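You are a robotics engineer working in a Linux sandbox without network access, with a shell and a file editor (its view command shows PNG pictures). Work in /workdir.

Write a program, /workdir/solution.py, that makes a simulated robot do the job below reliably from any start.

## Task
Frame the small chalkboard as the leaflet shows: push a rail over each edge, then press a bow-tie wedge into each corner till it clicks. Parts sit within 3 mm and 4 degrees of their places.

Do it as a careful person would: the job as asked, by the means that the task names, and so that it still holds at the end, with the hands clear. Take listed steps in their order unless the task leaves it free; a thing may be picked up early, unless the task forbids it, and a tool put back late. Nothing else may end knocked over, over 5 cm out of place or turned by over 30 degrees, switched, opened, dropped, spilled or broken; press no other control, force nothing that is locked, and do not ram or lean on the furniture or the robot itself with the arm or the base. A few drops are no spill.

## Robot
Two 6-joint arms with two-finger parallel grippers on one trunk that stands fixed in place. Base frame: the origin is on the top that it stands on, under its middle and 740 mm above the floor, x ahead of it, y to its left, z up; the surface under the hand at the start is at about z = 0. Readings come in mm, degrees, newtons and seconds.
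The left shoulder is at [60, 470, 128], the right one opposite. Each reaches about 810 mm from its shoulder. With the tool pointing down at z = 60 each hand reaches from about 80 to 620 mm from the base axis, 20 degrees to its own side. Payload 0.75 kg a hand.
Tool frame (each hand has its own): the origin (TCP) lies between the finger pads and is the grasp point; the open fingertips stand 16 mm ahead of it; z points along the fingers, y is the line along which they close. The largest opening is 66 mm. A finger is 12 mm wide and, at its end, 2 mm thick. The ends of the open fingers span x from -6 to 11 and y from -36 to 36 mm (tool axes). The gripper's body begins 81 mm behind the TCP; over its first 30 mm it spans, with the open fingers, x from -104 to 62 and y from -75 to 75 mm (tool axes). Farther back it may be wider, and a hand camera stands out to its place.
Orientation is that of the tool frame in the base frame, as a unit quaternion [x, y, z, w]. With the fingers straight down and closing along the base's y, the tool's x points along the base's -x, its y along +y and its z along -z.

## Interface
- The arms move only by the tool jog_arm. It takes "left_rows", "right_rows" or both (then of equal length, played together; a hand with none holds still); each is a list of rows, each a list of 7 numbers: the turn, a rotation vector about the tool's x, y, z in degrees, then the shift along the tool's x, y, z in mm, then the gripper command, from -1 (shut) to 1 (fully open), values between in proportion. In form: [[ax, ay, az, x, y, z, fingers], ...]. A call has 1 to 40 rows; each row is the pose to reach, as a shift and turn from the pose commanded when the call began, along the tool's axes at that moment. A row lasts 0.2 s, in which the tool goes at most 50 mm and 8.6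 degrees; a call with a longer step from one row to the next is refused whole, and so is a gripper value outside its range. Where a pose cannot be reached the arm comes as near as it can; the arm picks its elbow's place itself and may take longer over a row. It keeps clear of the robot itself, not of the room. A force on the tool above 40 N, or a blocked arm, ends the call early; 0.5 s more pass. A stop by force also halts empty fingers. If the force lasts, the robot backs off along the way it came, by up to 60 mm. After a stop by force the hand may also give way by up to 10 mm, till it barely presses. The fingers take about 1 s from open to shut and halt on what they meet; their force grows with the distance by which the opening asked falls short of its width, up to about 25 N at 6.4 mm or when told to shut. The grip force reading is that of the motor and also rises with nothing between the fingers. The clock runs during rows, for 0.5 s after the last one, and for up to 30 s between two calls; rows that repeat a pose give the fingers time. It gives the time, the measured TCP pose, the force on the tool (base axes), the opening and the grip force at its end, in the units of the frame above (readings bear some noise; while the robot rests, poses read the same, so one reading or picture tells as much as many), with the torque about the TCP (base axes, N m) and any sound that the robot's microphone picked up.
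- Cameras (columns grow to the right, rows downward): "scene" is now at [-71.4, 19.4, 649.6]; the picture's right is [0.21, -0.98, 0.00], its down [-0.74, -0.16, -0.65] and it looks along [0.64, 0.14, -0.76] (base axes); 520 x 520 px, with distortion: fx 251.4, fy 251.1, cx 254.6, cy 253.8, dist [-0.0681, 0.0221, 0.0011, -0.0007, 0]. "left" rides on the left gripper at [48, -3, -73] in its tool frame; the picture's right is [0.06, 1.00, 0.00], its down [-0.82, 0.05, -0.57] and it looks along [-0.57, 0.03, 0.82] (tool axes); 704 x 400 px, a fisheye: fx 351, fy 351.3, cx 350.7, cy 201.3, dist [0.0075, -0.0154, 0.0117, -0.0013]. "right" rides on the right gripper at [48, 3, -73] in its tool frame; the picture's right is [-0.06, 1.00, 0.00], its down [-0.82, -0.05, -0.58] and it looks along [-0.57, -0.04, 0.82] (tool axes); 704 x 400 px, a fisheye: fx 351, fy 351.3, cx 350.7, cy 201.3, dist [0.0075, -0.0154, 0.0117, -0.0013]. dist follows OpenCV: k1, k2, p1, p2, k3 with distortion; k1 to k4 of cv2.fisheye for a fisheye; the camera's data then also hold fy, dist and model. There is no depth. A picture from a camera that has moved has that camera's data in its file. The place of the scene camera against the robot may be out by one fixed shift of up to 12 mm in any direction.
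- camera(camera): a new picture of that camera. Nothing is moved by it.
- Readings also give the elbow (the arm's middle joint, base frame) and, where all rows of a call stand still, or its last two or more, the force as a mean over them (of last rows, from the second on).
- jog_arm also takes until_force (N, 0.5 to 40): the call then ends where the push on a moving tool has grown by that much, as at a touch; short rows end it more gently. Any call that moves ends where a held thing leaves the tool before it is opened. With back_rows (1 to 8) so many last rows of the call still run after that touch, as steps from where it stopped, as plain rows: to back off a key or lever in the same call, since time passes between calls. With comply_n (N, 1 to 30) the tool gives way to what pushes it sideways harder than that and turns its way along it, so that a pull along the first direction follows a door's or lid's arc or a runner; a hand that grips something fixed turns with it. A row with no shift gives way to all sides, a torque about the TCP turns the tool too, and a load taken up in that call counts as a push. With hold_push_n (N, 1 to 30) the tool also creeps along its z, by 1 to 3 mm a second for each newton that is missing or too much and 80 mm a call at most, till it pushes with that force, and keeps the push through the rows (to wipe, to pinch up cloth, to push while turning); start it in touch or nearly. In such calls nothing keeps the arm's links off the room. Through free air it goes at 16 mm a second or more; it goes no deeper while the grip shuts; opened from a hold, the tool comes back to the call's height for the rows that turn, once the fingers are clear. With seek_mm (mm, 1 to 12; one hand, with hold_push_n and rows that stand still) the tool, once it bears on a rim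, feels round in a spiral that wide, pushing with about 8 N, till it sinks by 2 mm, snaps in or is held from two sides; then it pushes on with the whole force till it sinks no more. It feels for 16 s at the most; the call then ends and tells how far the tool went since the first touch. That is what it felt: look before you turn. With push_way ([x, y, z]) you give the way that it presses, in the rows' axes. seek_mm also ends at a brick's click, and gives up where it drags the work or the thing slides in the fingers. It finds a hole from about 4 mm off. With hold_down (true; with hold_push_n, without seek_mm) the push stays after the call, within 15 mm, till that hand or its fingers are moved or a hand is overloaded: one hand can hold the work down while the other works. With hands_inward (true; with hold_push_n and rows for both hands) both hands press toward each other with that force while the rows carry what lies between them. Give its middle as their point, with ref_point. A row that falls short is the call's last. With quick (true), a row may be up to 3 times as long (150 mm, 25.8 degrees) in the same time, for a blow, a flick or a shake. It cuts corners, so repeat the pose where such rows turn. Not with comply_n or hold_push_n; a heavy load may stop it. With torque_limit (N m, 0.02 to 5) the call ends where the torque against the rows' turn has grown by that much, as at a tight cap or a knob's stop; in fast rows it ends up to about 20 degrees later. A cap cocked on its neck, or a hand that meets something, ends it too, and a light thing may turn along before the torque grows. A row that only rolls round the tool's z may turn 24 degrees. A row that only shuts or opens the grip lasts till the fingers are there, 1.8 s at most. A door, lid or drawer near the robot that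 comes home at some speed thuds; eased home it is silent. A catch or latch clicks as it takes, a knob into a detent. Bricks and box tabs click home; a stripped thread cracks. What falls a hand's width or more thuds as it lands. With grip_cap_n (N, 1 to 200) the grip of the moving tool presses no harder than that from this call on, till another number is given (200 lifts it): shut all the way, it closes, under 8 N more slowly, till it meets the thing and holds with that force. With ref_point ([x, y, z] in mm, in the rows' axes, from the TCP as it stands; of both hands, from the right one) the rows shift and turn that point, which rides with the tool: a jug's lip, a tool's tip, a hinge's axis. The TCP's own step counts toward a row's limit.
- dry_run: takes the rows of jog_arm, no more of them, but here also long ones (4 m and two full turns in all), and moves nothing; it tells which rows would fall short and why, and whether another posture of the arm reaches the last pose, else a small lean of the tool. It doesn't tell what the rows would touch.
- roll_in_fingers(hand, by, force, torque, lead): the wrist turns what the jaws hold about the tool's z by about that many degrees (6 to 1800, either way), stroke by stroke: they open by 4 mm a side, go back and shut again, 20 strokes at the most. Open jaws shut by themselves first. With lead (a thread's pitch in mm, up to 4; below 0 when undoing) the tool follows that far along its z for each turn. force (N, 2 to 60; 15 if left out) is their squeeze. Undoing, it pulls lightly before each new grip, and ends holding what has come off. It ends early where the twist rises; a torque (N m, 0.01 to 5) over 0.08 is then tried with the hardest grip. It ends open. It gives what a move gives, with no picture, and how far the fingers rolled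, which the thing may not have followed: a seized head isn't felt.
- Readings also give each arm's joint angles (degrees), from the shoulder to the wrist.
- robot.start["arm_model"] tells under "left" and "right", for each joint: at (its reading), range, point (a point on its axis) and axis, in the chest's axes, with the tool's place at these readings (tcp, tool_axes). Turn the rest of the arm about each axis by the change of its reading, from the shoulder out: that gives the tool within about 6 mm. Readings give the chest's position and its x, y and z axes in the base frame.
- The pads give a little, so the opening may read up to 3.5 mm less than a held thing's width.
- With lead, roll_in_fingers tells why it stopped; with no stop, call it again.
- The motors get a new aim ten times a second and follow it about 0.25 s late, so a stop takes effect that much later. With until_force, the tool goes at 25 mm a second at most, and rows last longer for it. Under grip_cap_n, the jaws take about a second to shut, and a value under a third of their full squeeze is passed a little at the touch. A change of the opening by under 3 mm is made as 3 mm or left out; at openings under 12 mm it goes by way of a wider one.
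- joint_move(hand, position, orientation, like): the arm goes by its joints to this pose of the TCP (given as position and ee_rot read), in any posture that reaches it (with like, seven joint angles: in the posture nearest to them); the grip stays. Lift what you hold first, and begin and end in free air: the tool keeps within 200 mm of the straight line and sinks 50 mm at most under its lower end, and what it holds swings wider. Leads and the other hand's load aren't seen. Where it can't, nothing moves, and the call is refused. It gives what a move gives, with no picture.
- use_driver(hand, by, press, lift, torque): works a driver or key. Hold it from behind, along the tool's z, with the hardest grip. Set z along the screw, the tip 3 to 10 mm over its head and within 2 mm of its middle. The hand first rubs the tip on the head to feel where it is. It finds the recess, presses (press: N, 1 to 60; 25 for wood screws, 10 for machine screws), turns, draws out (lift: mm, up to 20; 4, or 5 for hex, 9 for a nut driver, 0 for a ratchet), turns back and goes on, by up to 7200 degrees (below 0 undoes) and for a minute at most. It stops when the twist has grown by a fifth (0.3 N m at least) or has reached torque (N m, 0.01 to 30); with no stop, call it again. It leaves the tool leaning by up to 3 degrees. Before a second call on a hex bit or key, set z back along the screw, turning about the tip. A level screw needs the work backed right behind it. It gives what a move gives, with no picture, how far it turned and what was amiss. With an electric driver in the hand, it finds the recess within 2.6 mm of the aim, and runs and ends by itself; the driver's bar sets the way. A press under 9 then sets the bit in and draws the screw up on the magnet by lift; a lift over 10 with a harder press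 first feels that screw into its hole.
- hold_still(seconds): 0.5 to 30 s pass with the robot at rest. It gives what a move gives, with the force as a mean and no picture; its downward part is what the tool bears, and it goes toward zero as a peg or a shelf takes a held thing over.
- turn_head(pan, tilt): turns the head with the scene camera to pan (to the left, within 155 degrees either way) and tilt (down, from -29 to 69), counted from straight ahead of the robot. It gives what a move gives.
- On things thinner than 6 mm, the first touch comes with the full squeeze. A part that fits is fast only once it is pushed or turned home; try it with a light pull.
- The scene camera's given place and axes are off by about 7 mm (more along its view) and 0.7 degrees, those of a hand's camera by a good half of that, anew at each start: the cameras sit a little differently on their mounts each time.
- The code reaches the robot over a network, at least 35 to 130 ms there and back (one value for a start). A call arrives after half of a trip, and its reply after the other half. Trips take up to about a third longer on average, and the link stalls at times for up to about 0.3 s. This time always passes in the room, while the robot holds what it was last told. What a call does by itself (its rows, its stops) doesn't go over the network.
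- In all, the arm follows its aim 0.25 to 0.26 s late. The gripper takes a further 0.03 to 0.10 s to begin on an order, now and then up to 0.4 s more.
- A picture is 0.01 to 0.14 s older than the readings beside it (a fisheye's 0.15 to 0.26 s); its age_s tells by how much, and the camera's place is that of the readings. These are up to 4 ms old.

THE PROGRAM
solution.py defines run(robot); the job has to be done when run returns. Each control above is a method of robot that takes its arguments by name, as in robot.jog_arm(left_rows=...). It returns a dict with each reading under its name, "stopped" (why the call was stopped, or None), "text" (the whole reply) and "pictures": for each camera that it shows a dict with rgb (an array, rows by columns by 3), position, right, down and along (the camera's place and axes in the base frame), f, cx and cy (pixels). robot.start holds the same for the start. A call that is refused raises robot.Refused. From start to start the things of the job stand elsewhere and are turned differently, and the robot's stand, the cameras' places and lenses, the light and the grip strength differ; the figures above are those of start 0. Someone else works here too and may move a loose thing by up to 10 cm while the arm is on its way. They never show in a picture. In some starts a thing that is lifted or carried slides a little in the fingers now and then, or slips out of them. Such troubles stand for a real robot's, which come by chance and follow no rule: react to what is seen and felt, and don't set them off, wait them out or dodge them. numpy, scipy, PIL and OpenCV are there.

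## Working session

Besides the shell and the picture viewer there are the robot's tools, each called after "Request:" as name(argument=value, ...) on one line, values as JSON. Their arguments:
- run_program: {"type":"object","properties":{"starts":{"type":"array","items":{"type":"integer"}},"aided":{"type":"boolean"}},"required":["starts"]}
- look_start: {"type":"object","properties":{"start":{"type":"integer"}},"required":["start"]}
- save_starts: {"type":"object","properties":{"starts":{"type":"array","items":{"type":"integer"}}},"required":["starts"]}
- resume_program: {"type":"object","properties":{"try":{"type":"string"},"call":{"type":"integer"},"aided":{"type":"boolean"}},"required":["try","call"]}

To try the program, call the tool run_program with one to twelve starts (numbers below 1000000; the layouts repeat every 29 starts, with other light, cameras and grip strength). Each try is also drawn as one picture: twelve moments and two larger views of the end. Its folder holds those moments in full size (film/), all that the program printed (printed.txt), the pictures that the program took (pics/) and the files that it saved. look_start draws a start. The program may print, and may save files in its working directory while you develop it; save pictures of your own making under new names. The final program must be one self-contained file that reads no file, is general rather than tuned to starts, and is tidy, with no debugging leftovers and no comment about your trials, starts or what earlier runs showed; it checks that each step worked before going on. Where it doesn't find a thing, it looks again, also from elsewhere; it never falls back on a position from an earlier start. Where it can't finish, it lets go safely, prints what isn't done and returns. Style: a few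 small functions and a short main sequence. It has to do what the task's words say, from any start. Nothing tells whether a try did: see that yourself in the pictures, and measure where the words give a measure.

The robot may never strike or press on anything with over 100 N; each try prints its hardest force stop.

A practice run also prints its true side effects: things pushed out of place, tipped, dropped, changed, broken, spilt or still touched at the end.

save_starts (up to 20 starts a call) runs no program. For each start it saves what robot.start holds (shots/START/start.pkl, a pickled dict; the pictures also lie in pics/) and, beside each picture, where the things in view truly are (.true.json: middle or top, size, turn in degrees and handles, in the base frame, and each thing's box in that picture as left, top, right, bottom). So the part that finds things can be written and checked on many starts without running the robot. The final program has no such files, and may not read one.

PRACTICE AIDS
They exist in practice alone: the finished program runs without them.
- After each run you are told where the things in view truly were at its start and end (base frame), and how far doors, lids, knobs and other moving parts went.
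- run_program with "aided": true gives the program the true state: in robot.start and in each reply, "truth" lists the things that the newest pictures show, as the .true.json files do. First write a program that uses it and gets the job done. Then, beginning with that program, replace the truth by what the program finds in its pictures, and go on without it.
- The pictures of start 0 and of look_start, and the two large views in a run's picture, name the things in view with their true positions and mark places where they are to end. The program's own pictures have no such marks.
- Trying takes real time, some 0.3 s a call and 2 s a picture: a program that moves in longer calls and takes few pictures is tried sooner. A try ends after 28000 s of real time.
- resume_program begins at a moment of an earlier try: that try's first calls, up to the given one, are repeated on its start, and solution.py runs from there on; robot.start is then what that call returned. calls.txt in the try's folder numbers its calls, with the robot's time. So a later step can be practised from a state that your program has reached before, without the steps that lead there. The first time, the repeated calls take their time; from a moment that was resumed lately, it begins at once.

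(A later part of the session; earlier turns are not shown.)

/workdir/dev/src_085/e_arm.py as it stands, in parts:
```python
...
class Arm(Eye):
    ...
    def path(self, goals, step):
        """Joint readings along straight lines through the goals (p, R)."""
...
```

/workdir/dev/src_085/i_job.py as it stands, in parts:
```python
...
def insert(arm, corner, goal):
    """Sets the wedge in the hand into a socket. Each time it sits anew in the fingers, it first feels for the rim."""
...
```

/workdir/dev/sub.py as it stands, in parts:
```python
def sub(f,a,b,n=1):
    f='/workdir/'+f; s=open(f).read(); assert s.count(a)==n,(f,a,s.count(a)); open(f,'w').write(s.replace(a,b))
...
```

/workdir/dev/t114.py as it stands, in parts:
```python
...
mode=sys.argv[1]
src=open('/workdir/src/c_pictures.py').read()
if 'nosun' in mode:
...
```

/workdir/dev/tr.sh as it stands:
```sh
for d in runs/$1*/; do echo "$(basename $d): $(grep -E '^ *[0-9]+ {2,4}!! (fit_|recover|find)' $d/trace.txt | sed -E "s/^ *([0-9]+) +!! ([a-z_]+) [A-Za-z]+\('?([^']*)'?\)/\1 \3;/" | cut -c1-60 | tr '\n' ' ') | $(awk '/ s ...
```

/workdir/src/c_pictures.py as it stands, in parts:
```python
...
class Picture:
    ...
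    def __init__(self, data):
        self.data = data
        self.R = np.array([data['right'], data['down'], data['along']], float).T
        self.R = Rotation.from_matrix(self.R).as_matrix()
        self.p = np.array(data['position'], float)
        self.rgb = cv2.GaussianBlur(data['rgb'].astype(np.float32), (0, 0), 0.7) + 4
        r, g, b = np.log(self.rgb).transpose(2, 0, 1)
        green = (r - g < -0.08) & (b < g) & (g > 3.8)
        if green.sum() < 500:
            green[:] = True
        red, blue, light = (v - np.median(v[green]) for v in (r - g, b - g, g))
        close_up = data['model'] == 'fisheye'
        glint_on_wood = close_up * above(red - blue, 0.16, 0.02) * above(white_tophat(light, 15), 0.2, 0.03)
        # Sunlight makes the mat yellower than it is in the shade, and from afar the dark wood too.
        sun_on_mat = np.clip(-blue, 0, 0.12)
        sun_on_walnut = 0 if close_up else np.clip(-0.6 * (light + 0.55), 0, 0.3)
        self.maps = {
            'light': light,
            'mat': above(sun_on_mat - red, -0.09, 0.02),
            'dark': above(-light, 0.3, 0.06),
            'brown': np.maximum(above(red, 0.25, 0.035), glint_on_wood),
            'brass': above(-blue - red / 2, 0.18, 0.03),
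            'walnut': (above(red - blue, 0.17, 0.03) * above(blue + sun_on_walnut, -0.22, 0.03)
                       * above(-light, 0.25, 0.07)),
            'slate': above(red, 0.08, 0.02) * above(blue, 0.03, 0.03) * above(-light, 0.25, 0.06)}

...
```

```bash
cd /workdir && python - <<'E'
import sys; sys.path.insert(0,'dev')
from sub import *
sub('src/c_pictures.py',"""        green = (r - g < -0.08) & (b < g) & (g > 3.8)
""","""        # Colours count from that of the green mat. A warm or cool cast trades red for blue and leaves their sum.
        green = (r + b - 2 * g < -0.14) & (r < g) & (b < g + 0.1) & (g > 3.8)
""")
E
./build.sh dev/hooks.py
```

```text
1832 solution.py
undefined LAST in measure
undefined ENDFIT in measure
undefined LAST in ms
undefined LAST in lm
undefined SNAP in unsnap
```

Request:
run_program(starts=[186,114,151,124,80,192,193,194,195,196,197,198])

```text
start 186: the program ran to its end; ended at 1492 s after 804 calls; force stops 0; side effects: none; picture: runs/088_start186/film.png
truly, at the start (base frame, mm): grooved frame rail middle [331.0, 423.0, 11.0], turned 174.0 degrees; grooved frame rail middle [309.0, -3.0, 11.0], turned 3.0 degrees; grooved frame rail middle [428.0, -98.0, 11.0], turned -11.0 degrees; grooved frame rail middle [142.0, 240.0, 11.0], turned -148.0 degrees; bow-tie wedge middle [279.0, 495.0, 7.0], turned 14.0 degrees; bow-tie wedge middle [525.0, 480.0, 7.0], turned 123.0 degrees; bow-tie wedge middle [508.0, -205.0, 7.0], turned 7.0 degrees; bow-tie wedge middle [343.0, -247.0, 7.0], turned -158.0 degrees; small lettered chalkboard middle [360.0, 125.0, 8.0], turned -90.0 degrees; pumpkin rib middle [365.0, -349.0, 67.0], turned 90.0 degrees; pumpkin rib middle [300.0, -349.0, 67.0],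 turned 90.0 degrees; frame leaflet middle [609.0, 181.0, 133.0], turned -94.0 degrees; pumpkin rib middle [430.0, -349.0, 67.0], turned 90.0 degrees
truly, at the end (base frame, mm): grooved frame rail middle [360.0, 219.0, 11.0], turned 180.0 degrees; grooved frame rail middle [268.0, 127.0, 11.0], turned -90.0 degrees; grooved frame rail middle [360.0, 34.0, 11.0], turned 0.0 degrees; grooved frame rail middle [452.0, 127.0, 11.0], turned 90.0 degrees; bow-tie wedge middle [269.0, 37.0, 20.0], turned -90.0 degrees; bow-tie wedge middle [450.0, 36.0, 20.0], turned 180.0 degrees; bow-tie wedge middle [449.0, 217.0, 20.0], turned 90.0 degrees; bow-tie wedge middle [270.0, 217.0, 20.0], turned 0.0 degrees; pumpkin rib middle [300.0, -349.0, 67.0], turned 90.0 degrees; pumpkin rib middle [365.0, -349.0, 67.0], turned 90.0 degrees; pumpkin rib middle [430.0, -349.0, 67.0], turned 90.0 degrees; slotted oak stand middle [365.0, -535.0, 64.0], turned -90.0 degrees; lantern roof middle [285.0, 672.0, 34.0], turned -88.0 degrees; carrying ring middle [150.0, 730.0, 24.0], turned -60.0 degrees; grooved corner post middle [310.0, 800.0, 70.0], turned 0.0 degrees; grooved corner post middle [380.0, 800.0, 70.0], turned 90.0 degrees
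The chalkboard is framed.
cpu 58.416447357 calls 804 pics 114

start 114: the program ran to its end; ended at 2345 s after 1188 calls; force stops 0; side effects: none; picture: runs/088_start114/film.png
truly, at the start (base frame, mm): grooved frame rail middle [313.0, 454.0, 11.0], turned 170.0 degrees; grooved frame rail middle [225.0, -17.0, 11.0], turned 10.0 degrees; grooved frame rail middle [425.0, -160.0, 11.0], turned 4.0 degrees; grooved frame rail middle [370.0, 354.0, 11.0], turned -173.0 degrees; bow-tie wedge middle [395.0, 529.0, 7.0], turned -3.0 degrees; bow-tie wedge middle [349.0, 272.0, 7.0], turned -153.0 degrees; bow-tie wedge middle [568.0, -222.0, 7.0], turned 13.0 degrees; bow-tie wedge middle [405.0, -45.0, 7.0], turned 141.0 degrees; small lettered chalkboard middle [360.0, 125.0, 8.0], turned -90.0 degrees; pumpkin rib middle [300.0, -349.0, 67.0], turned 90.0 degrees; pumpkin rib middle [365.0, -349.0, 67.0], turned 90.0 degrees; pumpkin rib middle [430.0, -349.0, 67.0], turned 90.0 degrees; frame leaflet middle [616.0, 110.0, 133.0], turned -91.0 degrees; lantern roof middle [285.0, 672.0, 34.0], turned -88.0 degrees
truly, at the end (base frame, mm): grooved frame rail middle [366.0, 217.0, 11.0], turned 179.0 degrees; grooved frame rail middle [273.0, 126.0, 11.0], turned -91.0 degrees; grooved frame rail middle [364.0, 33.0, 11.0], turned -1.0 degrees; grooved frame rail middle [457.0, 123.0, 11.0], turned 89.0 degrees; bow-tie wedge middle [274.0, 36.0, 20.0], turned -91.0 degrees; bow-tie wedge middle [454.0, 33.0, 20.0], turned -1.0 degrees; bow-tie wedge middle [276.0, 216.0, 20.0], turned 179.0 degrees; bow-tie wedge middle [456.0, 213.0, 20.0], turned -91.0 degrees; pumpkin rib middle [300.0, -349.0, 67.0], turned 90.0 degrees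; pumpkin rib middle [365.0, -349.0, 67.0], turned 90.0 degrees; pumpkin rib middle [430.0, -349.0, 67.0], turned 90.0 degrees; slotted oak stand middle [365.0, -535.0, 64.0], turned -90.0 degrees; lantern roof middle [285.0, 672.0, 34.0], turned -88.0 degrees; carrying ring middle [150.0, 730.0, 24.0], turned -60.0 degrees; grooved corner post middle [310.0, 800.0, 70.0], turned 0.0 degrees; grooved corner post middle [380.0, 800.0, 70.0], turned 90.0 degrees
The chalkboard is framed.
cpu 73.321716378 calls 1188 pics 144

start 151: the program ran to its end; ended at 1924 s after 1067 calls; force stops 0; side effects: none; picture: runs/088_start151/film.png
truly, at the start (base frame, mm): grooved frame rail middle [363.0, 394.0, 11.0], turned -15.0 degrees; grooved frame rail middle [259.0, -80.0, 11.0], turned 168.0 degrees; grooved frame rail middle [207.0, -194.0, 11.0], turned 14.0 degrees; grooved frame rail middle [206.0, 300.0, 11.0], turned 0.0 degrees; bow-tie wedge middle [405.0, 510.0, 7.0], turned 38.0 degrees; bow-tie wedge middle [349.0, 265.0, 7.0], turned 173.0 degrees; bow-tie wedge middle [486.0, -160.0, 7.0], turned 76.0 degrees; bow-tie wedge middle [352.0, -3.0, 7.0], turned 0.0 degrees; pumpkin leaflet middle [519.0, -535.0, 133.0], turned -90.0 degrees; pumpkin rib middle [330.0, -349.0, 67.0], turned 90.0 degrees; pumpkin rib middle [265.0, -349.0, 67.0], turned 90.0 degrees; slotted oak stand middle [265.0, -535.0, 64.0], turned -90.0 degrees; pumpkin rib middle [200.0, -349.0, 67.0], turned 90.0 degrees; small lettered chalkboard middle [260.0, 125.0, 8.0], turned -90.0 degrees; frame leaflet middle [504.0, 115.0, 133.0], turned -89.0 degrees
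truly, at the end (base frame, mm): grooved frame rail middle [262.0, 221.0, 11.0], turned 180.0 degrees; grooved frame rail middle [261.0, 36.0, 11.0], turned 0.0 degrees; grooved frame rail middle [170.0, 129.0, 11.0], turned -90.0 degrees; grooved frame rail middle [354.0, 128.0, 11.0], turned 90.0 degrees; bow-tie wedge middle [171.0, 39.0, 20.0], turned 90.0 degrees; bow-tie wedge middle [351.0, 38.0, 20.0], turned 180.0 degrees; bow-tie wedge middle [172.0, 219.0, 20.0], turned 180.0 degrees; bow-tie wedge middle [353.0, 218.0, 20.0], turned -90.0 degrees; pumpkin rib middle [265.0, -349.0, 67.0], turned 90.0 degrees; pumpkin rib middle [200.0, -349.0, 67.0], turned 90.0 degrees; pumpkin rib middle [330.0, -349.0, 67.0], turned 90.0 degrees; slotted oak stand middle [265.0, -535.0, 64.0], turned -90.0 degrees; lantern roof middle [185.0, 672.0, 34.0], turned -88.0 degrees; pumpkin leaflet middle [519.0, -535.0, 133.0], turned -90.0 degrees; grooved corner post middle [210.0, 800.0, 70.0], turned 0.0 degrees; grooved corner post middle [280.0, 800.0, 70.0], turned 90.0 degrees
The chalkboard is framed.
cpu 54.905669064 calls 1067 pics 110

start 124: the program ran to its end; ended at 1399 s after 758 calls; force stops 0; side effects: none; picture: runs/088_start124/film.png
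truly, at the start (base frame, mm): grooved frame rail middle [437.0, 385.0, 11.0], turned -180.0 degrees; grooved frame rail middle [343.0, -78.0, 11.0], turned 2.0 degrees; grooved frame rail middle [296.0, -190.0, 11.0], turned 29.0 degrees; grooved frame rail middle [367.0, 329.0, 11.0], turned -179.0 degrees; bow-tie wedge middle [222.0, 124.0, 7.0], turned 5.0 degrees; bow-tie wedge middle [458.0, 264.0, 7.0], turned 75.0 degrees; bow-tie wedge middle [486.0, -216.0, 7.0], turned -161.0 degrees; bow-tie wedge middle [163.0, 49.0, 7.0], turned 40.0 degrees; small lettered chalkboard middle [360.0, 125.0, 8.0], turned -90.0 degrees; pumpkin rib middle [365.0, -349.0, 67.0], turned 90.0 degrees; pumpkin rib middle [300.0, -349.0, 67.0], turned 90.0 degrees; pumpkin rib middle [430.0, -349.0, 67.0], turned 90.0 degrees; frame leaflet middle [611.0, 131.0, 133.0], turned -91.0 degrees
truly, at the end (base frame, mm): grooved frame rail middle [359.0, 216.0, 11.0], turned -180.0 degrees; grooved frame rail middle [361.0, 32.0, 11.0], turned 0.0 degrees; grooved frame rail middle [268.0, 124.0, 11.0], turned -90.0 degrees; grooved frame rail middle [452.0, 125.0, 11.0], turned 90.0 degrees; bow-tie wedge middle [449.0, 215.0, 20.0], turned 90.0 degrees; bow-tie wedge middle [451.0, 35.0, 20.0], turned 0.0 degrees; bow-tie wedge middle [269.0, 214.0, 20.0], turned 1.0 degrees; bow-tie wedge middle [271.0, 34.0, 20.0], turned -90.0 degrees; pumpkin rib middle [300.0, -349.0, 67.0], turned 90.0 degrees; pumpkin rib middle [365.0, -349.0, 67.0], turned 90.0 degrees; pumpkin rib middle [430.0, -349.0, 67.0], turned 90.0 degrees; slotted oak stand middle [365.0, -535.0, 64.0], turned -90.0 degrees; lantern roof middle [285.0, 672.0, 34.0], turned -88.0 degrees; carrying ring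 middle [150.0, 730.0, 24.0], turned -60.0 degrees; grooved corner post middle [310.0, 800.0, 70.0], turned 0.0 degrees; grooved corner post middle [380.0, 800.0, 70.0], turned 90.0 degrees
The chalkboard is framed.
cpu 48.838160928 calls 758 pics 102

start 80: the program ran to its end; ended at 1234 s after 720 calls; force stops 0; side effects: none; picture: runs/088_start80/film.png
truly, at the start (base frame, mm): grooved frame rail middle [381.0, 467.0, 11.0], turned -164.0 degrees; grooved frame rail middle [308.0, 56.0, 11.0], turned -170.0 degrees; grooved frame rail middle [291.0, -66.0, 11.0], turned 179.0 degrees; grooved frame rail middle [394.0, 615.0, 11.0], turned -24.0 degrees; bow-tie wedge middle [415.0, 338.0, 7.0], turned -175.0 degrees; bow-tie wedge middle [347.0, 360.0, 7.0], turned 85.0 degrees; bow-tie wedge middle [227.0, -186.0, 7.0], turned 80.0 degrees; bow-tie wedge middle [466.0, 70.0, 7.0], turned 72.0 degrees; pumpkin rib middle [300.0, -249.0, 67.0], turned 90.0 degrees; pumpkin rib middle [365.0, -249.0, 67.0], turned 90.0 degrees; pumpkin rib middle [430.0, -249.0, 67.0], turned 90.0 degrees; small lettered chalkboard middle [360.0, 225.0, 8.0], turned -90.0 degrees; frame leaflet middle [619.0, 225.0, 133.0], turned -90.0 degrees
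truly, at the end (base frame, mm): grooved frame rail middle [450.0, 225.0, 11.0], turned 90.0 degrees; grooved frame rail middle [358.0, 134.0, 11.0], turned 0.0 degrees; grooved frame rail middle [266.0, 226.0, 11.0], turned -90.0 degrees; grooved frame rail middle [358.0, 318.0, 11.0], turned 180.0 degrees; bow-tie wedge middle [448.0, 135.0, 20.0], turned 180.0 degrees; bow-tie wedge middle [268.0, 136.0, 20.0], turned -90.0 degrees; bow-tie wedge middle [268.0, 316.0, 20.0], turned -180.0 degrees; bow-tie wedge middle [448.0, 315.0, 20.0], turned 90.0 degrees; pumpkin rib middle [300.0, -249.0, 67.0], turned 90.0 degrees; pumpkin rib middle [365.0, -249.0, 67.0], turned 90.0 degrees; slotted oak stand middle [365.0, -435.0, 64.0], turned -90.0 degrees; pumpkin rib middle [430.0, -249.0, 67.0], turned 90.0 degrees; small lettered chalkboard middle [358.0, 226.0, 8.0], turned -90.0 degrees; lantern roof middle [285.0, 772.0, 34.0], turned -88.0 degrees; pumpkin leaflet middle [619.0, -435.0, 133.0], turned -90.0 degrees
The chalkboard is framed.
cpu 44.436629132 calls 720 pics 94

start 192: the program ran to its end; ended at 484 s after 249 calls; force stops 0; side effects: none; picture: runs/088_start192/film.png
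truly, at the start (base frame, mm): grooved frame rail middle [348.0, 401.0, 11.0], turned -172.0 degrees; grooved frame rail middle [297.0, -23.0, 11.0], turned -4.0 degrees; grooved frame rail middle [351.0, -112.0, 11.0], turned 4.0 degrees; grooved frame rail middle [279.0, 275.0, 11.0], turned 173.0 degrees; bow-tie wedge middle [331.0, 474.0, 7.0], turned 83.0 degrees; bow-tie wedge middle [451.0, 492.0, 7.0], turned -87.0 degrees; bow-tie wedge middle [290.0, -221.0, 7.0], turned -119.0 degrees; bow-tie wedge middle [228.0, 60.0, 7.0], turned 65.0 degrees; pumpkin rib middle [365.0, -349.0, 67.0], turned 90.0 degrees; pumpkin rib middle [430.0, -349.0, 67.0], turned 90.0 degrees; slotted oak stand middle [365.0, -535.0, 64.0], turned -90.0 degrees; pumpkin rib middle [300.0, -349.0, 67.0], turned 90.0 degrees; pumpkin leaflet middle [619.0, -535.0, 133.0], turned -90.0 degrees; frame leaflet middle [591.0, 212.0, 133.0], turned -93.0 degrees; small lettered chalkboard middle [360.0, 125.0, 8.0], turned -90.0 degrees; lantern roof middle [285.0, 672.0, 34.0], turned -88.0 degrees
truly, at the end (base frame, mm): grooved frame rail middle [348.0, 401.0, 11.0], turned -172.0 degrees; grooved frame rail middle [269.0, 126.0, 11.0], turned -90.0 degrees; grooved frame rail middle [362.0, 34.0, 11.0], turned 0.0 degrees; grooved frame rail middle [469.0, 124.0, 11.0], turned 90.0 degrees; bow-tie wedge middle [331.0, 474.0, 7.0], turned 83.0 degrees; bow-tie wedge middle [451.0, 492.0, 7.0], turned -87.0 degrees; bow-tie wedge middle [290.0, -221.0, 7.0], turned -119.0 degrees; bow-tie wedge middle [163.0, 16.0, 7.0], turned -45.0 degrees; pumpkin rib middle [300.0, -349.0, 67.0], turned 90.0 degrees; pumpkin rib middle [365.0, -349.0, 67.0], turned 90.0 degrees; pumpkin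 rib middle [430.0, -349.0, 67.0], turned 90.0 degrees; slotted oak stand middle [365.0, -535.0, 64.0], turned -90.0 degrees; lantern roof middle [285.0, 672.0, 34.0], turned -88.0 degrees; carrying ring middle [150.0, 730.0, 24.0], turned -60.0 degrees; grooved corner post middle [310.0, 800.0, 70.0], turned 0.0 degrees; grooved corner post middle [380.0, 800.0, 70.0], turned 90.0 degrees
Gave up: a part is out of reach. Not done: push on rail 3, push on rail 4, press in wedge 1, press in wedge 2, press in wedge 3, press in wedge 4
cpu 94.364651803 calls 249 pics 46

start 193: the program ran to its end; ended at 1172 s after 646 calls; force stops 0; side effects: none; picture: runs/088_start193/film.png
truly, at the start (base frame, mm): grooved frame rail middle [221.0, 284.0, 11.0], turned -172.0 degrees; grooved frame rail middle [177.0, -63.0, 11.0], turned -1.0 degrees; grooved frame rail middle [164.0, -160.0, 11.0], turned 0.0 degrees; grooved frame rail middle [112.0, 125.0, 11.0], turned 96.0 degrees; bow-tie wedge middle [337.0, 492.0, 7.0], turned -53.0 degrees; bow-tie wedge middle [379.0, 246.0, 7.0], turned 124.0 degrees; bow-tie wedge middle [372.0, -216.0, 7.0], turned 61.0 degrees; bow-tie wedge middle [241.0, -250.0, 7.0], turned 128.0 degrees; pumpkin leaflet middle [519.0, -535.0, 133.0], turned -90.0 degrees; pumpkin rib middle [330.0, -349.0, 67.0], turned 90.0 degrees; pumpkin rib middle [265.0, -349.0, 67.0], turned 90.0 degrees; slotted oak stand middle [265.0, -535.0, 64.0], turned -90.0 degrees; pumpkin rib middle [200.0, -349.0, 67.0], turned 90.0 degrees; frame leaflet middle [518.0, 96.0, 133.0], turned -90.0 degrees; small lettered chalkboard middle [260.0, 125.0, 8.0], turned -90.0 degrees; mug middle [535.0, 685.0, 48.0], turned 60.0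 degrees
truly, at the end (base frame, mm): grooved frame rail middle [260.0, 218.0, 11.0], turned -180.0 degrees; grooved frame rail middle [353.0, 126.0, 11.0], turned 90.0 degrees; grooved frame rail middle [262.0, 33.0, 11.0], turned 0.0 degrees; grooved frame rail middle [168.0, 125.0, 11.0], turned -89.0 degrees; bow-tie wedge middle [171.0, 35.0, 20.0], turned 91.0 degrees; bow-tie wedge middle [352.0, 36.0, 20.0], turned 0.0 degrees; bow-tie wedge middle [350.0, 216.0, 20.0], turned 90.0 degrees; bow-tie wedge middle [170.0, 216.0, 20.0], turned 0.0 degrees; pumpkin rib middle [265.0, -349.0, 67.0], turned 90.0 degrees; pumpkin rib middle [200.0, -349.0, 67.0], turned 90.0 degrees; pumpkin rib middle [330.0, -349.0, 67.0], turned 90.0 degrees; slotted oak stand middle [265.0, -535.0, 64.0], turned -90.0 degrees; lantern roof middle [185.0, 672.0, 34.0], turned -88.0 degrees; pumpkin leaflet middle [519.0, -535.0, 133.0], turned -90.0 degrees; grooved corner post middle [280.0, 800.0, 70.0], turned 90.0 degrees; grooved corner post middle [210.0, 800.0, 70.0], turned 0.0 degrees
The chalkboard is framed.
cpu 42.139492471 calls 646 pics 87

start 194: the program ran to its end; ended at 1172 s after 676 calls; force stops 0; side effects: none; picture: runs/088_start194/film.png
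truly, at the start (base frame, mm): grooved frame rail middle [314.0, 424.0, 11.0], turned -179.0 degrees; grooved frame rail middle [274.0, 14.0, 11.0], turned -18.0 degrees; grooved frame rail middle [318.0, -90.0, 11.0], turned -5.0 degrees; grooved frame rail middle [264.0, 347.0, 11.0], turned -177.0 degrees; bow-tie wedge middle [278.0, 507.0, 7.0], turned 110.0 degrees; bow-tie wedge middle [426.0, 504.0, 7.0], turned 34.0 degrees; bow-tie wedge middle [488.0, -126.0, 7.0], turned 66.0 degrees; bow-tie wedge middle [203.0, -174.0, 7.0], turned -20.0 degrees; small lettered chalkboard middle [310.0, 175.0, 8.0], turned -90.0 degrees; frame leaflet middle [544.0, 127.0, 133.0], turned -91.0 degrees; pumpkin rib middle [315.0, -299.0, 67.0], turned 90.0 degrees; pumpkin rib middle [250.0, -299.0, 67.0], turned 90.0 degrees; pumpkin rib middle [380.0, -299.0, 67.0], turned 90.0 degrees; lantern roof middle [235.0, 722.0, 34.0], turned -88.0 degrees
truly, at the end (base frame, mm): grooved frame rail middle [311.0, 267.0, 11.0], turned -180.0 degrees; grooved frame rail middle [219.0, 174.0, 11.0], turned -89.0 degrees; grooved frame rail middle [312.0, 82.0, 11.0], turned 0.0 degrees; grooved frame rail middle [403.0, 174.0, 11.0], turned 90.0 degrees; bow-tie wedge middle [222.0, 84.0, 20.0], turned -90.0 degrees; bow-tie wedge middle [402.0, 84.0, 20.0], turned -180.0 degrees; bow-tie wedge middle [401.0, 264.0, 20.0], turned 90.0 degrees; bow-tie wedge middle [221.0, 264.0, 20.0], turned -180.0 degrees; pumpkin rib middle [250.0, -299.0, 67.0], turned 90.0 degrees; pumpkin rib middle [315.0, -299.0, 67.0], turned 90.0 degrees; pumpkin rib middle [380.0, -299.0, 67.0], turned 90.0 degrees; slotted oak stand middle [315.0, -485.0, 64.0], turned -90.0 degrees; lantern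 roof middle [235.0, 722.0, 34.0], turned -88.0 degrees; pumpkin leaflet middle [575.0, -491.0, 133.0], turned -91.0 degrees; small lettered chalkboard middle [311.0, 174.0, 8.0], turned -90.0 degrees; grooved corner post middle [260.0, 850.0, 70.0], turned 0.0 degrees
The chalkboard is framed.
cpu 43.701089897 calls 676 pics 89

start 195: the program ran to its end; ended at 1918 s after 1027 calls; force stops 0; side effects: none; picture: runs/088_start195/film.png
truly, at the start (base frame, mm): grooved frame rail middle [322.0, 368.0, 11.0], turned 33.0 degrees; grooved frame rail middle [339.0, -78.0, 11.0], turned 1.0 degrees; grooved frame rail middle [310.0, -130.0, 11.0], turned 0.0 degrees; grooved frame rail middle [345.0, -9.0, 11.0], turned -171.0 degrees; bow-tie wedge middle [154.0, 371.0, 7.0], turned 44.0 degrees; bow-tie wedge middle [349.0, 482.0, 7.0], turned -175.0 degrees; bow-tie wedge middle [253.0, -214.0, 7.0], turned 136.0 degrees; bow-tie wedge middle [317.0, -273.0, 7.0], turned -124.0 degrees; small lettered chalkboard middle [310.0, 125.0, 8.0], turned -90.0 degrees; frame leaflet middle [569.0, 125.0, 133.0], turned -90.0 degrees; pumpkin rib middle [380.0, -349.0, 67.0], turned 90.0 degrees; pumpkin rib middle [315.0, -349.0, 67.0], turned 90.0 degrees; pumpkin rib middle [250.0, -349.0, 67.0], turned 90.0 degrees
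truly, at the end (base frame, mm): grooved frame rail middle [317.0, 219.0, 11.0], turned -180.0 degrees; grooved frame rail middle [410.0, 127.0, 11.0], turned 90.0 degrees; grooved frame rail middle [225.0, 127.0, 11.0], turned -90.0 degrees; grooved frame rail middle [318.0, 35.0, 11.0], turned 0.0 degrees; bow-tie wedge middle [408.0, 37.0, 20.0], turned 0.0 degrees; bow-tie wedge middle [228.0, 37.0, 20.0], turned 90.0 degrees; bow-tie wedge middle [407.0, 217.0, 20.0], turned -90.0 degrees; bow-tie wedge middle [227.0, 217.0, 20.0], turned 0.0 degrees; pumpkin rib middle [250.0, -349.0, 67.0], turned 90.0 degrees; pumpkin rib middle [315.0, -349.0, 67.0], turned 90.0 degrees; pumpkin rib middle [380.0, -349.0, 67.0], turned 90.0 degrees; slotted oak stand middle [315.0, -535.0, 64.0], turned -90.0 degrees; lantern roof middle [235.0, 672.0, 34.0], turned -88.0 degrees; grooved corner post middle [260.0, 800.0, 70.0], turned 0.0 degrees; grooved corner post middle [330.0, 800.0, 70.0], turned 90.0 degrees; carrying ring middle [100.0, 730.0, 24.0], turned -60.0 degrees
The chalkboard is framed.
cpu 67.860309691 calls 1027 pics 146

start 196: the program ran to its end; ended at 1311 s after 726 calls; force stops 0; side effects: none; picture: runs/088_start196/film.png
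truly, at the start (base frame, mm): grooved frame rail middle [381.0, 467.0, 11.0], turned -164.0 degrees; grooved frame rail middle [308.0, 56.0, 11.0], turned -169.0 degrees; grooved frame rail middle [291.0, -66.0, 11.0], turned 179.0 degrees; grooved frame rail middle [394.0, 615.0, 11.0], turned -24.0 degrees; bow-tie wedge middle [415.0, 338.0, 7.0], turned -175.0 degrees; bow-tie wedge middle [347.0, 360.0, 7.0], turned 85.0 degrees; bow-tie wedge middle [227.0, -185.0, 7.0], turned 80.0 degrees; bow-tie wedge middle [466.0, 70.0, 7.0], turned 72.0 degrees; slotted oak stand middle [365.0, -435.0, 64.0], turned -90.0 degrees; pumpkin leaflet middle [619.0, -435.0, 133.0], turned -90.0 degrees; pumpkin rib middle [365.0, -249.0, 67.0], turned 90.0 degrees; pumpkin rib middle [430.0, -249.0, 67.0], turned 90.0 degrees; pumpkin rib middle [300.0, -249.0, 67.0], turned 90.0 degrees; small lettered chalkboard middle [360.0, 225.0, 8.0], turned -90.0 degrees; frame leaflet middle [619.0, 225.0, 133.0], turned -90.0 degrees; lantern roof middle [285.0, 772.0, 34.0], turned -88.0 degrees
truly, at the end (base frame, mm): grooved frame rail middle [452.0, 225.0, 11.0], turned 90.0 degrees; grooved frame rail middle [359.0, 133.0, 11.0], turned 0.0 degrees; grooved frame rail middle [267.0, 226.0, 11.0], turned -90.0 degrees; grooved frame rail middle [359.0, 318.0, 11.0], turned 179.0 degrees; bow-tie wedge middle [449.0, 135.0, 20.0], turned 180.0 degrees; bow-tie wedge middle [269.0, 136.0, 20.0], turned -90.0 degrees; bow-tie wedge middle [269.0, 317.0, 20.0], turned 180.0 degrees; bow-tie wedge middle [450.0, 315.0, 20.0], turned 89.0 degrees; pumpkin rib middle [300.0, -249.0, 67.0], turned 90.0 degrees; pumpkin rib middle [365.0, -249.0, 67.0], turned 90.0 degrees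; slotted oak stand middle [365.0, -435.0, 64.0], turned -90.0 degrees; pumpkin rib middle [430.0, -249.0, 67.0], turned 90.0 degrees; small lettered chalkboard middle [360.0, 225.0, 8.0], turned -90.0 degrees; lantern roof middle [285.0, 772.0, 34.0], turned -88.0 degrees; pumpkin leaflet middle [619.0, -435.0, 133.0], turned -90.0 degrees
The chalkboard is framed.
cpu 46.453290266 calls 726 pics 93

start 197: the program ran to its end; ended at 1389 s after 789 calls; force stops 0; side effects: none; picture: runs/088_start197/film.png
truly, at the start (base frame, mm): grooved frame rail middle [294.0, 386.0, 11.0], turned -168.0 degrees; grooved frame rail middle [372.0, -59.0, 11.0], turned -3.0 degrees; grooved frame rail middle [448.0, -156.0, 11.0], turned 160.0 degrees; grooved frame rail middle [269.0, 272.0, 11.0], turned -173.0 degrees; bow-tie wedge middle [426.0, 279.0, 7.0], turned -64.0 degrees; bow-tie wedge middle [367.0, 479.0, 7.0], turned 166.0 degrees; bow-tie wedge middle [383.0, 8.0, 7.0], turned -19.0 degrees; bow-tie wedge middle [213.0, -226.0, 7.0], turned -63.0 degrees; small lettered chalkboard middle [360.0, 125.0, 8.0], turned -90.0 degrees; pumpkin rib middle [300.0, -349.0, 67.0], turned 90.0 degrees; pumpkin rib middle [365.0, -349.0, 67.0], turned 90.0 degrees; pumpkin rib middle [430.0, -349.0, 67.0], turned 90.0 degrees; frame leaflet middle [593.0, 238.0, 133.0], turned -93.0 degrees
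truly, at the end (base frame, mm): grooved frame rail middle [359.0, 218.0, 11.0], turned 180.0 degrees; grooved frame rail middle [452.0, 125.0, 11.0], turned 90.0 degrees; grooved frame rail middle [359.0, 33.0, 11.0], turned 0.0 degrees; grooved frame rail middle [267.0, 126.0, 11.0], turned -90.0 degrees; bow-tie wedge middle [449.0, 35.0, 20.0], turned 0.0 degrees; bow-tie wedge middle [269.0, 36.0, 20.0], turned 90.0 degrees; bow-tie wedge middle [449.0, 215.0, 20.0], turned 90.0 degrees; bow-tie wedge middle [269.0, 216.0, 20.0], turned 0.0 degrees; pumpkin rib middle [300.0, -349.0, 67.0], turned 90.0 degrees; pumpkin rib middle [365.0, -349.0, 67.0], turned 90.0 degrees; pumpkin rib middle [430.0, -349.0, 67.0], turned 90.0 degrees; slotted oak stand middle [365.0, -535.0, 64.0], turned -90.0 degrees; lantern roof middle [285.0, 672.0, 34.0], turned -88.0 degrees; carrying ring middle [150.0, 730.0, 24.0], turned -60.0 degrees; grooved corner post middle [310.0, 800.0, 70.0], turned 0.0 degrees; grooved corner post middle [380.0, 800.0, 70.0], turned 90.0 degrees
The chalkboard is framed.
cpu 51.403748766 calls 789 pics 113

start 198: the program ran to its end; ended at 1216 s after 658 calls; force stops 0; side effects: none; picture: runs/088_start198/film.png
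truly, at the start (base frame, mm): grooved frame rail middle [402.0, 408.0, 11.0], turned 3.0 degrees; grooved frame rail middle [347.0, -66.0, 11.0], turned 6.0 degrees; grooved frame rail middle [360.0, -130.0, 11.0], turned 0.0 degrees; grooved frame rail middle [305.0, 270.0, 11.0], turned -169.0 degrees; bow-tie wedge middle [181.0, 399.0, 7.0], turned -176.0 degrees; bow-tie wedge middle [505.0, 503.0, 7.0], turned 61.0 degrees; bow-tie wedge middle [241.0, -198.0, 7.0], turned 63.0 degrees; bow-tie wedge middle [203.0, 44.0, 7.0], turned 145.0 degrees; small lettered chalkboard middle [360.0, 125.0, 8.0], turned -90.0 degrees; frame leaflet middle [598.0, 68.0, 133.0], turned -95.0 degrees; pumpkin rib middle [300.0, -349.0, 67.0], turned 90.0 degrees; pumpkin rib middle [365.0, -349.0, 67.0], turned 90.0 degrees; pumpkin rib middle [430.0, -349.0, 67.0], turned 90.0 degrees
truly, at the end (base frame, mm): grooved frame rail middle [360.0, 219.0, 11.0], turned 180.0 degrees; grooved frame rail middle [452.0, 126.0, 11.0], turned 90.0 degrees; grooved frame rail middle [360.0, 35.0, 11.0], turned 0.0 degrees; grooved frame rail middle [268.0, 127.0, 11.0], turned -90.0 degrees; bow-tie wedge middle [270.0, 37.0, 20.0], turned 90.0 degrees; bow-tie wedge middle [450.0, 36.0, 20.0], turned 0.0 degrees; bow-tie wedge middle [270.0, 217.0, 20.0], turned -180.0 degrees; bow-tie wedge middle [451.0, 216.0, 20.0], turned 90.0 degrees; pumpkin rib middle [300.0, -349.0, 67.0], turned 90.0 degrees; pumpkin rib middle [365.0, -349.0, 67.0], turned 90.0 degrees; pumpkin rib middle [430.0, -349.0, 67.0], turned 90.0 degrees; slotted oak stand middle [365.0, -535.0, 64.0], turned -90.0 degrees; lantern roof middle [285.0, 672.0, 34.0], turned -88.0 degrees; carrying ring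 middle [150.0, 730.0, 24.0], turned -60.0 degrees; grooved corner post middle [310.0, 800.0, 70.0], turned 0.0 degrees; grooved corner post middle [380.0, 800.0, 70.0], turned 90.0 degrees
The chalkboard is framed.
cpu 41.595670849 calls 658 pics 90
```

```bash
cd /workdir; bash dev/tr.sh 088 2>&1 | cut -c1-220 | head -80; echo; cut -c1-200 runs/088_start192/trace.txt | tail -70
```

```text
088_start114: 148 a part is not where it was; 494 a part slipped in the fingers; 532 the fingers met something beside a part; 778 a wedge does not go into its socket; 822 a part slipped out of the fingers;  |  [-3.4] 6.0
088_start124: 180 the fingers missed a part;  |  [1.2] 3.9* [-1.1] [-1.1] 5.8* [-1.4] 4.5* [-1.0] 4.2*
088_start151: 52 a part is not where it was; 744 a wedge does not go into its socket;  |  [-0.1] 4.9* [1.4] 3.4* [2.6] 0.2 -0.1 0.0 -0.0 -1.5 -3.0 -0.1 [2.1] -0.8 -1.0 2.1* [-0.4] 4.6*
088_start186: 96 a part is not where it was; 513 a part slipped out of the fingers;  |  [-1.0] 5.5* [1.3] 4.3* [-0.9] 4.9* [-0.4] 4.2*
088_start192: 203 a rail did not go over its edge; 208 a part is not where it was; 213 a part is out of reach; 217 a part is out of reach; 221 a part is out of reach; 225 a part is out of reach; 229 a part is out of reac
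088_start193:  |  [-0.4] 4.8* [0.4] 4.9* [0.9] 3.8* [0.5] 3.4*
088_start194: 494 a part is not where it was;  |  [1.4] 3.1* [2.0] 1.4* [0.3] 2.4* [0.8] 2.1*
088_start195: 72 a part is not where it was; 124 a rail did not go over its edge; 486 a part has slid to the fingertips; 564 a part slipped out of the fingers; 762 a part slipped out of the fingers;  |  [0.3] 5.0* [-0.1]
088_start196: 80 a part is not where it was;  |  [0.6] 4.2* [0.3] 3.8* [-0.2] 4.4* [0.1] 3.8*
088_start197: 182 a part is not where it was;  |  [0.2] 3.9* [0.2] 4.6* [0.0] -0.6 3.8* [0.2] 4.0*
088_start198:  |  [-0.3] 3.5* [0.1] 6.1* [0.4] 2.8* [-0.1] 4.3*
088_start80:  |  [0.7] 0.5 5.1* [0.9] 3.0* [-0.4] 4.0* [-0.5] 4.3*

233  let_go right
233  let_go left
233  fit_rail  90
233    lay_rail  90
233      survey 
235        board 0.76 [9. 6.] -0.0
237       -> B[366.41 128.62   0.03] R[273.87 128.55 -90.3 ] R[366.19  36.78  -0.27] R[354. 404. 189.] W[ 291. -217.   96.] W[336. 479. 132.] W[167.67  16.74   0.34] W[456. 497. 132.] R[ 363. -331.  1
237      fetch  R[ 363. -331.  183.] ([472.41 128.68  90.03]) 0 (left right)
237        easiest () R[ 363. -331.  183.] 0 14
237         -> None 0.0s
237        detours  R[ 363. -331.  183.] ([472.41 128.68  90.03]) 0
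237         -> () 0.0s
237        easiest () R[ 363. -331.  183.] 0 300
237         -> None 0.0s
237        !! fetch Trouble('a part is out of reach')
237      !! lay_rail Trouble('a part is out of reach')
237    !! fit_rail Trouble('a part is out of reach')
237  let_go right
237  let_go left
237  fit_rail  90
237    lay_rail  90
237      survey 
239        board 0.76 [9. 6.] -0.0
241       -> B[366.41 128.62   0.03] R[273.87 128.55 -90.3 ] R[366.19  36.78  -0.27] R[354. 404. 189.] W[ 291. -217.   96.] W[336. 479. 132.] W[456. 497. 132.] W[167.67  16.74   0.34] R[ 363. -331.  1
241      fetch  R[ 363. -331.  183.] ([472.41 128.68  90.03]) 0 (left right)
241        easiest () R[ 363. -331.  183.] 0 14
241         -> None 0.0s
241        detours  R[ 363. -331.  183.] ([472.41 128.68  90.03]) 0
241         -> () 0.0s
241        easiest () R[ 363. -331.  183.] 0 300
241         -> None 0.0s
241        !! fetch Trouble('a part is out of reach')
241      !! lay_rail Trouble('a part is out of reach')
241    !! fit_rail Trouble('a part is out of reach')
241  let_go right
241  let_go left
241  fit_rail  90
241    lay_rail  90
241      survey 
243        board 0.77 [9. 9.] -0.0
245       -> B[366.41 128.62   0.03] R[273.87 128.55 -90.3 ] R[366.19  36.78  -0.27] R[354. 404. 189.] W[ 291. -217.   96.] W[336. 479. 132.] W[456. 497. 132.] W[167.67  16.74   0.34] R[ 363. -331.  1
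245      fetch  R[ 363. -331.  183.] ([472.41 128.68  90.03]) 0 (left right)
245        easiest () R[ 363. -331.  183.] 0 14
245         -> None 0.0s
245        detours  R[ 363. -331.  183.] ([472.41 128.68  90.03]) 0
245         -> () 0.0s
245        easiest () R[ 363. -331.  183.] 0 300
245         -> None 0.0s
245        !! fetch Trouble('a part is out of reach')
245      !! lay_rail Trouble('a part is out of reach')
245    !! fit_rail Trouble('a part is out of reach')
245  let_go right
245  let_go left
245  fit_rail  90
245    lay_rail  90
245      survey 
247        board 0.77 [9. 6.] -0.0
249       -> B[366.41 128.62   0.03] R[273.87 128.55 -90.3 ] R[366.19  36.78  -0.27] R[354. 404. 189.] W[ 291. -217.   96.] W[336. 479. 132.] W[456. 497. 132.] W[167.67  16.74   0.34] R[ 363. -331.  1
249      fetch  R[ 363. -331.  183.] ([472.41 128.68  90.03]) 0 (left right)
249        easiest () R[ 363. -331.  183.] 0 14
249         -> None 0.0s
249        detours  R[ 363. -331.  183.] ([472.41 128.68  90.03]) 0
249         -> () 0.0s
249        easiest () R[ 363. -331.  183.] 0 300
249         -> None 0.0s
249        !! fetch Trouble('a part is out of reach')
249      !! lay_rail Trouble('a part is out of reach')
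249    !! fit_rail Trouble('a part is out of reach')
249  let_go right
249  let_go left
```

View /workdir/runs/088_start192/film.png

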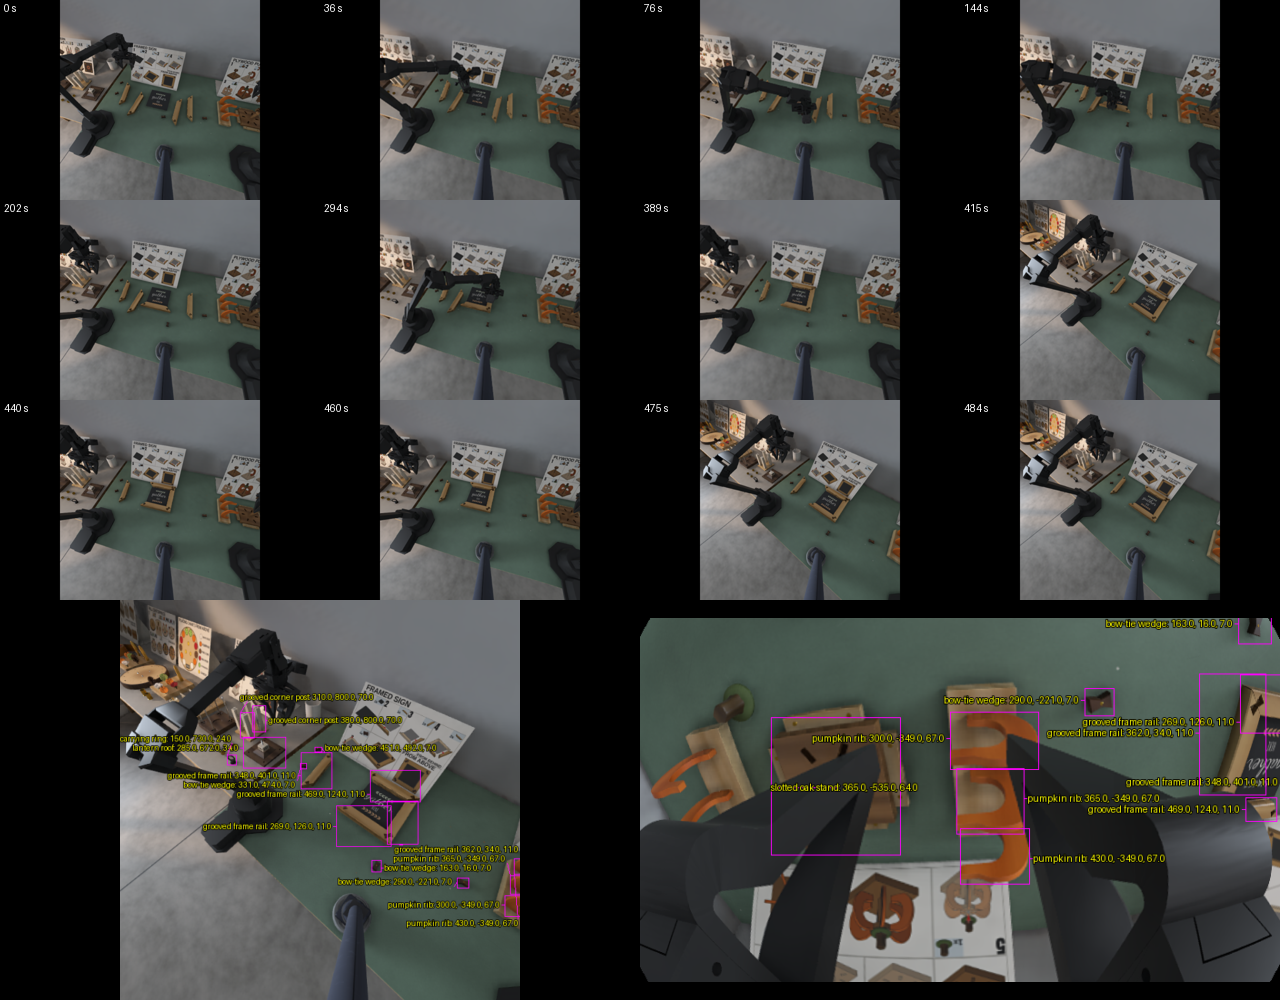

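```bash
cd /workdir && awk '$1>=160 && $1<=214' runs/088_start192/trace.txt | cut -c1-210 | head -120
```

```text
161      . nudge [0.36 1.33 0.34] got [0.68 1.02 0.64] 0.45 lead [ 0.    0.   -0.14] F [ 0.4 -0.8 -1.2]
162      measure True [0.96 0.93 0.98] ends 0.98 0.1 R[366.9   37.06   0.14] jit 0.25 0.02 [ 0.9  -0.46 -0.08] [ 0.39 -0.25  0.13]
165      . move True z 83.1 miss [ 0.74 -0.66 -1.15] [ 0.01 -0.01  0.07] F [ 3.8 -6.   1.3]
165      look left R[366.9   37.06   0.14]
166        measure True [0.97 0.91 1.  ] ends 1.00 0.1 R[366.88  37.34   0.12] jit 0.05 0.01 [ 0.36 -0.69 -0.2 ] [0.3  0.28 0.06]
166       -> True 0.2s
166  SNAP 166
166  fit_rail  90
166    lay_rail  90
166      survey 
169        board 0.78 [12.  9.] -0.1
169       -> B[366.47 129.06   0.06] R[273.78 128.6  -90.14] R[366.88  37.34   0.12] R[285. 278. 174.] R[354. 404. 189.] W[ 291. -217.   96.] W[336. 479. 132.] W[456. 497. 132.] W[167.73  16.67   0.33] 3.9s
169      fetch  R[285. 278. 174.] ([472.47 129.18  90.06]) 0 (left right)
169        easiest <14> R[285. 278. 174.] 0 14
169         -> None 0.0s
169        detours  R[285. 278. 174.] ([472.47 129.18  90.06]) 0
169         -> <14> 0.0s
169        easiest <28> R[285. 278. 174.] 0 300
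171         -> (left [-1.35  0.   24.19]y180l10s0 [472.47 129.18  90.06]) 0.0s
173        look left R[285. 278. 174.]
174          measure True [0.95 1.   0.93] ends 0.93 0.1 R[283.42 277.18 173.07] jit 0.09 0.07
174         -> True 0.2s
174        grasp left [284.76 277.01  24.19] y-7l10s0 36 3
175          . move True z 44.2 miss [ 0.59  0.25 -0.31] [ 0.17 -0.01 -0.01] F [-2.4  0.2 -0.5]
176          . move True z 24.2 miss [ 0.36 -0.13  0.21] [ 0.15  0.14 -0.04] F [ 0.9 -0.8  3. ]
180        load [0.79 0.91 0.68] [-0.11  0.13  0.23  0.02 -0.37 -0.11] w 35.6
180      carry left [472.47 129.18  90.06] 0
182        load [0.7  0.74 0.66] [ 0.01  0.04  0.1  -0.01 -0.03 -0.08] w 35.6
182      measure False [0.35 0.   0.  ]  B[366.88 128.64  -0.04] jit 0.07 0.03
182      set_down left [472.83 126.66  24.23] y-90l10s0
183        . move True z 51.2 miss [-0.58  0.98 -0.95] [ 0.05  0.16 -0.01] F [-3.4  1.9 -2.7]
184        . move True z 23.2 miss [ 0.8  -1.51  2.07] [-0.04 -0.24 -0.01] F [-0.1  0.   3.6]
184        release left
186      look left R[473.78 127.05  89.95]
187        measure True [0.81 0.49 0.96] ends 0.83 0.0 R[473.15 127.65  89.91] jit 0.08 0.02
187       -> True 0.2s
187    steer  R[473.15 127.65  89.91] 0 
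189      . move True z 81.2 miss [-0.38 -0.3  -1.26] [ 0.12  0.21 -0.26] F [-0.4  0.6 -0.2]
190      look left R[473.15 127.65  89.91]
191        measure True [0.77 0.4  0.96] ends 0.81 0.1 R[473.43 127.24  89.83] jit 0.22 0.08 [-0.05 -0.02 -0.24] [-0.24  0.64 -0.11] [ -1.53 -15.16  -0.24]
191       -> True 0.2s
191      grasp left [473.43 125.89  31.69] y-90l10s0 36
192        . move True z 51.7 miss [ 2.5  -0.47  3.21] [-0.21 -0.39  0.17] F [ 2.1 -2.5 -0.6]
193        . move True z 51.7 miss [0.11 1.02 0.35] [-0.03  0.06 -0.11] F [-1.4  1.2 -0.9]
194        . move True z 31.7 miss [ 0.87 -0.12  2.78] [-0.28 -0.33 -0.02] F [ 1.4 -0.3  2.4]
195        . move True z 31.7 miss [-0.33  0.16  1.65] [-0.04 -0.09 -0.04] F [-0.7  0.7  0.9]
196        . move True z 31.7 miss [-0.52  0.17  1.33] [-0.03  0.07 -0.06] F [-1.4  0.2  1. ]
199      measure False [0.71 0.15 0.9 ]  R[473.43 127.24  89.83] jit 0.23 0.06 [-0.05 -0.02 -0.24] [-0.24  0.64 -0.11] [ -1.53 -15.16  -0.24]
202      . move True z 81.6 miss [-0.63 -0.64  1.17] [0.   0.   0.05] F [-4.9  2.8 -2. ]
202      look left R[473.43 127.24  89.83]
203        measure False [0.73 0.27 0.96]  R[473.43 127.24  89.83] jit 0.30 0.11 [-0.05 -0.02 -0.24] [-0.24  0.64 -0.11] [ -1.53 -15.16  -0.24]
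203        measure False [0.74 0.27 0.96]  R[472.   127.25  89.83] jit 0.27 0.09 [-0.05 -0.02 -0.24] [-0.24  0.64 -0.11] [ -1.53 -13.72  -0.24]
203        measure False [0.47 0.04 0.36]  R[471.93 104.74  89.83] jit 0.22 0.09 [-0.05 -0.02 -0.24] [-0.24  0.64 -0.11] [-24.03 -13.63  -0.24]
203        measure False [0.52 0.19 0.33]  R[471.9   94.74  89.83] jit 0.21 0.08 [-0.05 -0.02 -0.24] [-0.24  0.64 -0.11] [-34.03 -13.58  -0.24]
203        measure True [0.79 0.42 0.98] ends 0.85 0.1 R[472.91 126.18  89.82] jit 0.29 0.09 [ 0.02 -0.54 -0.33] [-0.28  0.16 -0.3 ] [ -2.5  -14.5   -0.21]
203       -> True 0.9s
203    !! fit_rail Trouble('a rail did not go over its edge')
203  let_go right
203  let_go left
204  fit_rail  90
204    steer  R[472.91 126.18  89.82] 0 
206      . move True z 81.2 miss [1.71 2.13 1.1 ] [ 0.06 -0.16  0.19] F [ 2.1 -0.7  0.5]
207      look left R[472.91 126.18  89.82]
208        measure False [0.72 0.29 0.92]  R[472.91 126.18  89.82] jit 0.11 0.04 [ 0.02 -0.54 -0.33] [-0.28  0.16 -0.3 ] [ -2.5  -14.5   -0.21]
208        measure False [0.72 0.27 0.92]  R[471.48 126.18  89.82] jit 0.11 0.04 [ 0.02 -0.54 -0.33] [-0.28  0.16 -0.3 ] [ -2.5  -13.07  -0.21]
208        measure False [0.49 0.1  0.38]  R[471.41 103.68  89.82] jit 0.09 0.04 [ 0.02 -0.54 -0.33] [-0.28  0.16 -0.3 ] [-25.   -12.99  -0.21]
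208        measure False [0.47 0.04 0.38]  R[471.38  93.68  89.82] jit 0.09 0.04 [ 0.02 -0.54 -0.33] [-0.28  0.16 -0.3 ] [-35.   -12.95  -0.21]
208        measure False [0.72 0.29 0.9 ]  R[471.44 113.68  89.82] jit 0.11 0.05 [ 0.02 -0.54 -0.33] [-0.28  0.16 -0.3 ] [-15.   -13.02  -0.21]
208        !! look Trouble('a part is not where it was')
208      !! steer Trouble('a part is not where it was')
208    !! fit_rail Trouble('a part is not where it was')
208  let_go right
208  let_go left
209  fit_rail  90
209    lay_rail  90
209      survey 
211        board 0.76 [9. 6.] -0.0
213       -> B[366.41 128.62   0.03] R[273.87 128.55 -90.3 ] R[366.19  36.78  -0.27] R[354. 404. 189.] W[ 291. -217.   96.] W[336. 479. 132.] W[456. 497. 132.] W[167.67  16.74   0.34] R[ 363. -331.  183.] 6.9s
213      fetch  R[ 363. -331.  183.] ([472.41 128.68  90.03]) 0 (left right)
213        easiest () R[ 363. -331.  183.] 0 14
213         -> None 0.0s
213        detours  R[ 363. -331.  183.] ([472.41 128.68  90.03]) 0
213         -> () 0.0s
213        easiest () R[ 363. -331.  183.] 0 300
213         -> None 0.0s
213        !! fetch Trouble('a part is out of reach')
213      !! lay_rail Trouble('a part is out of reach')
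213    !! fit_rail Trouble('a part is out of reach')
213  let_go right
213  let_go left
213  fit_rail  90
213    lay_rail  90
213      survey 
```

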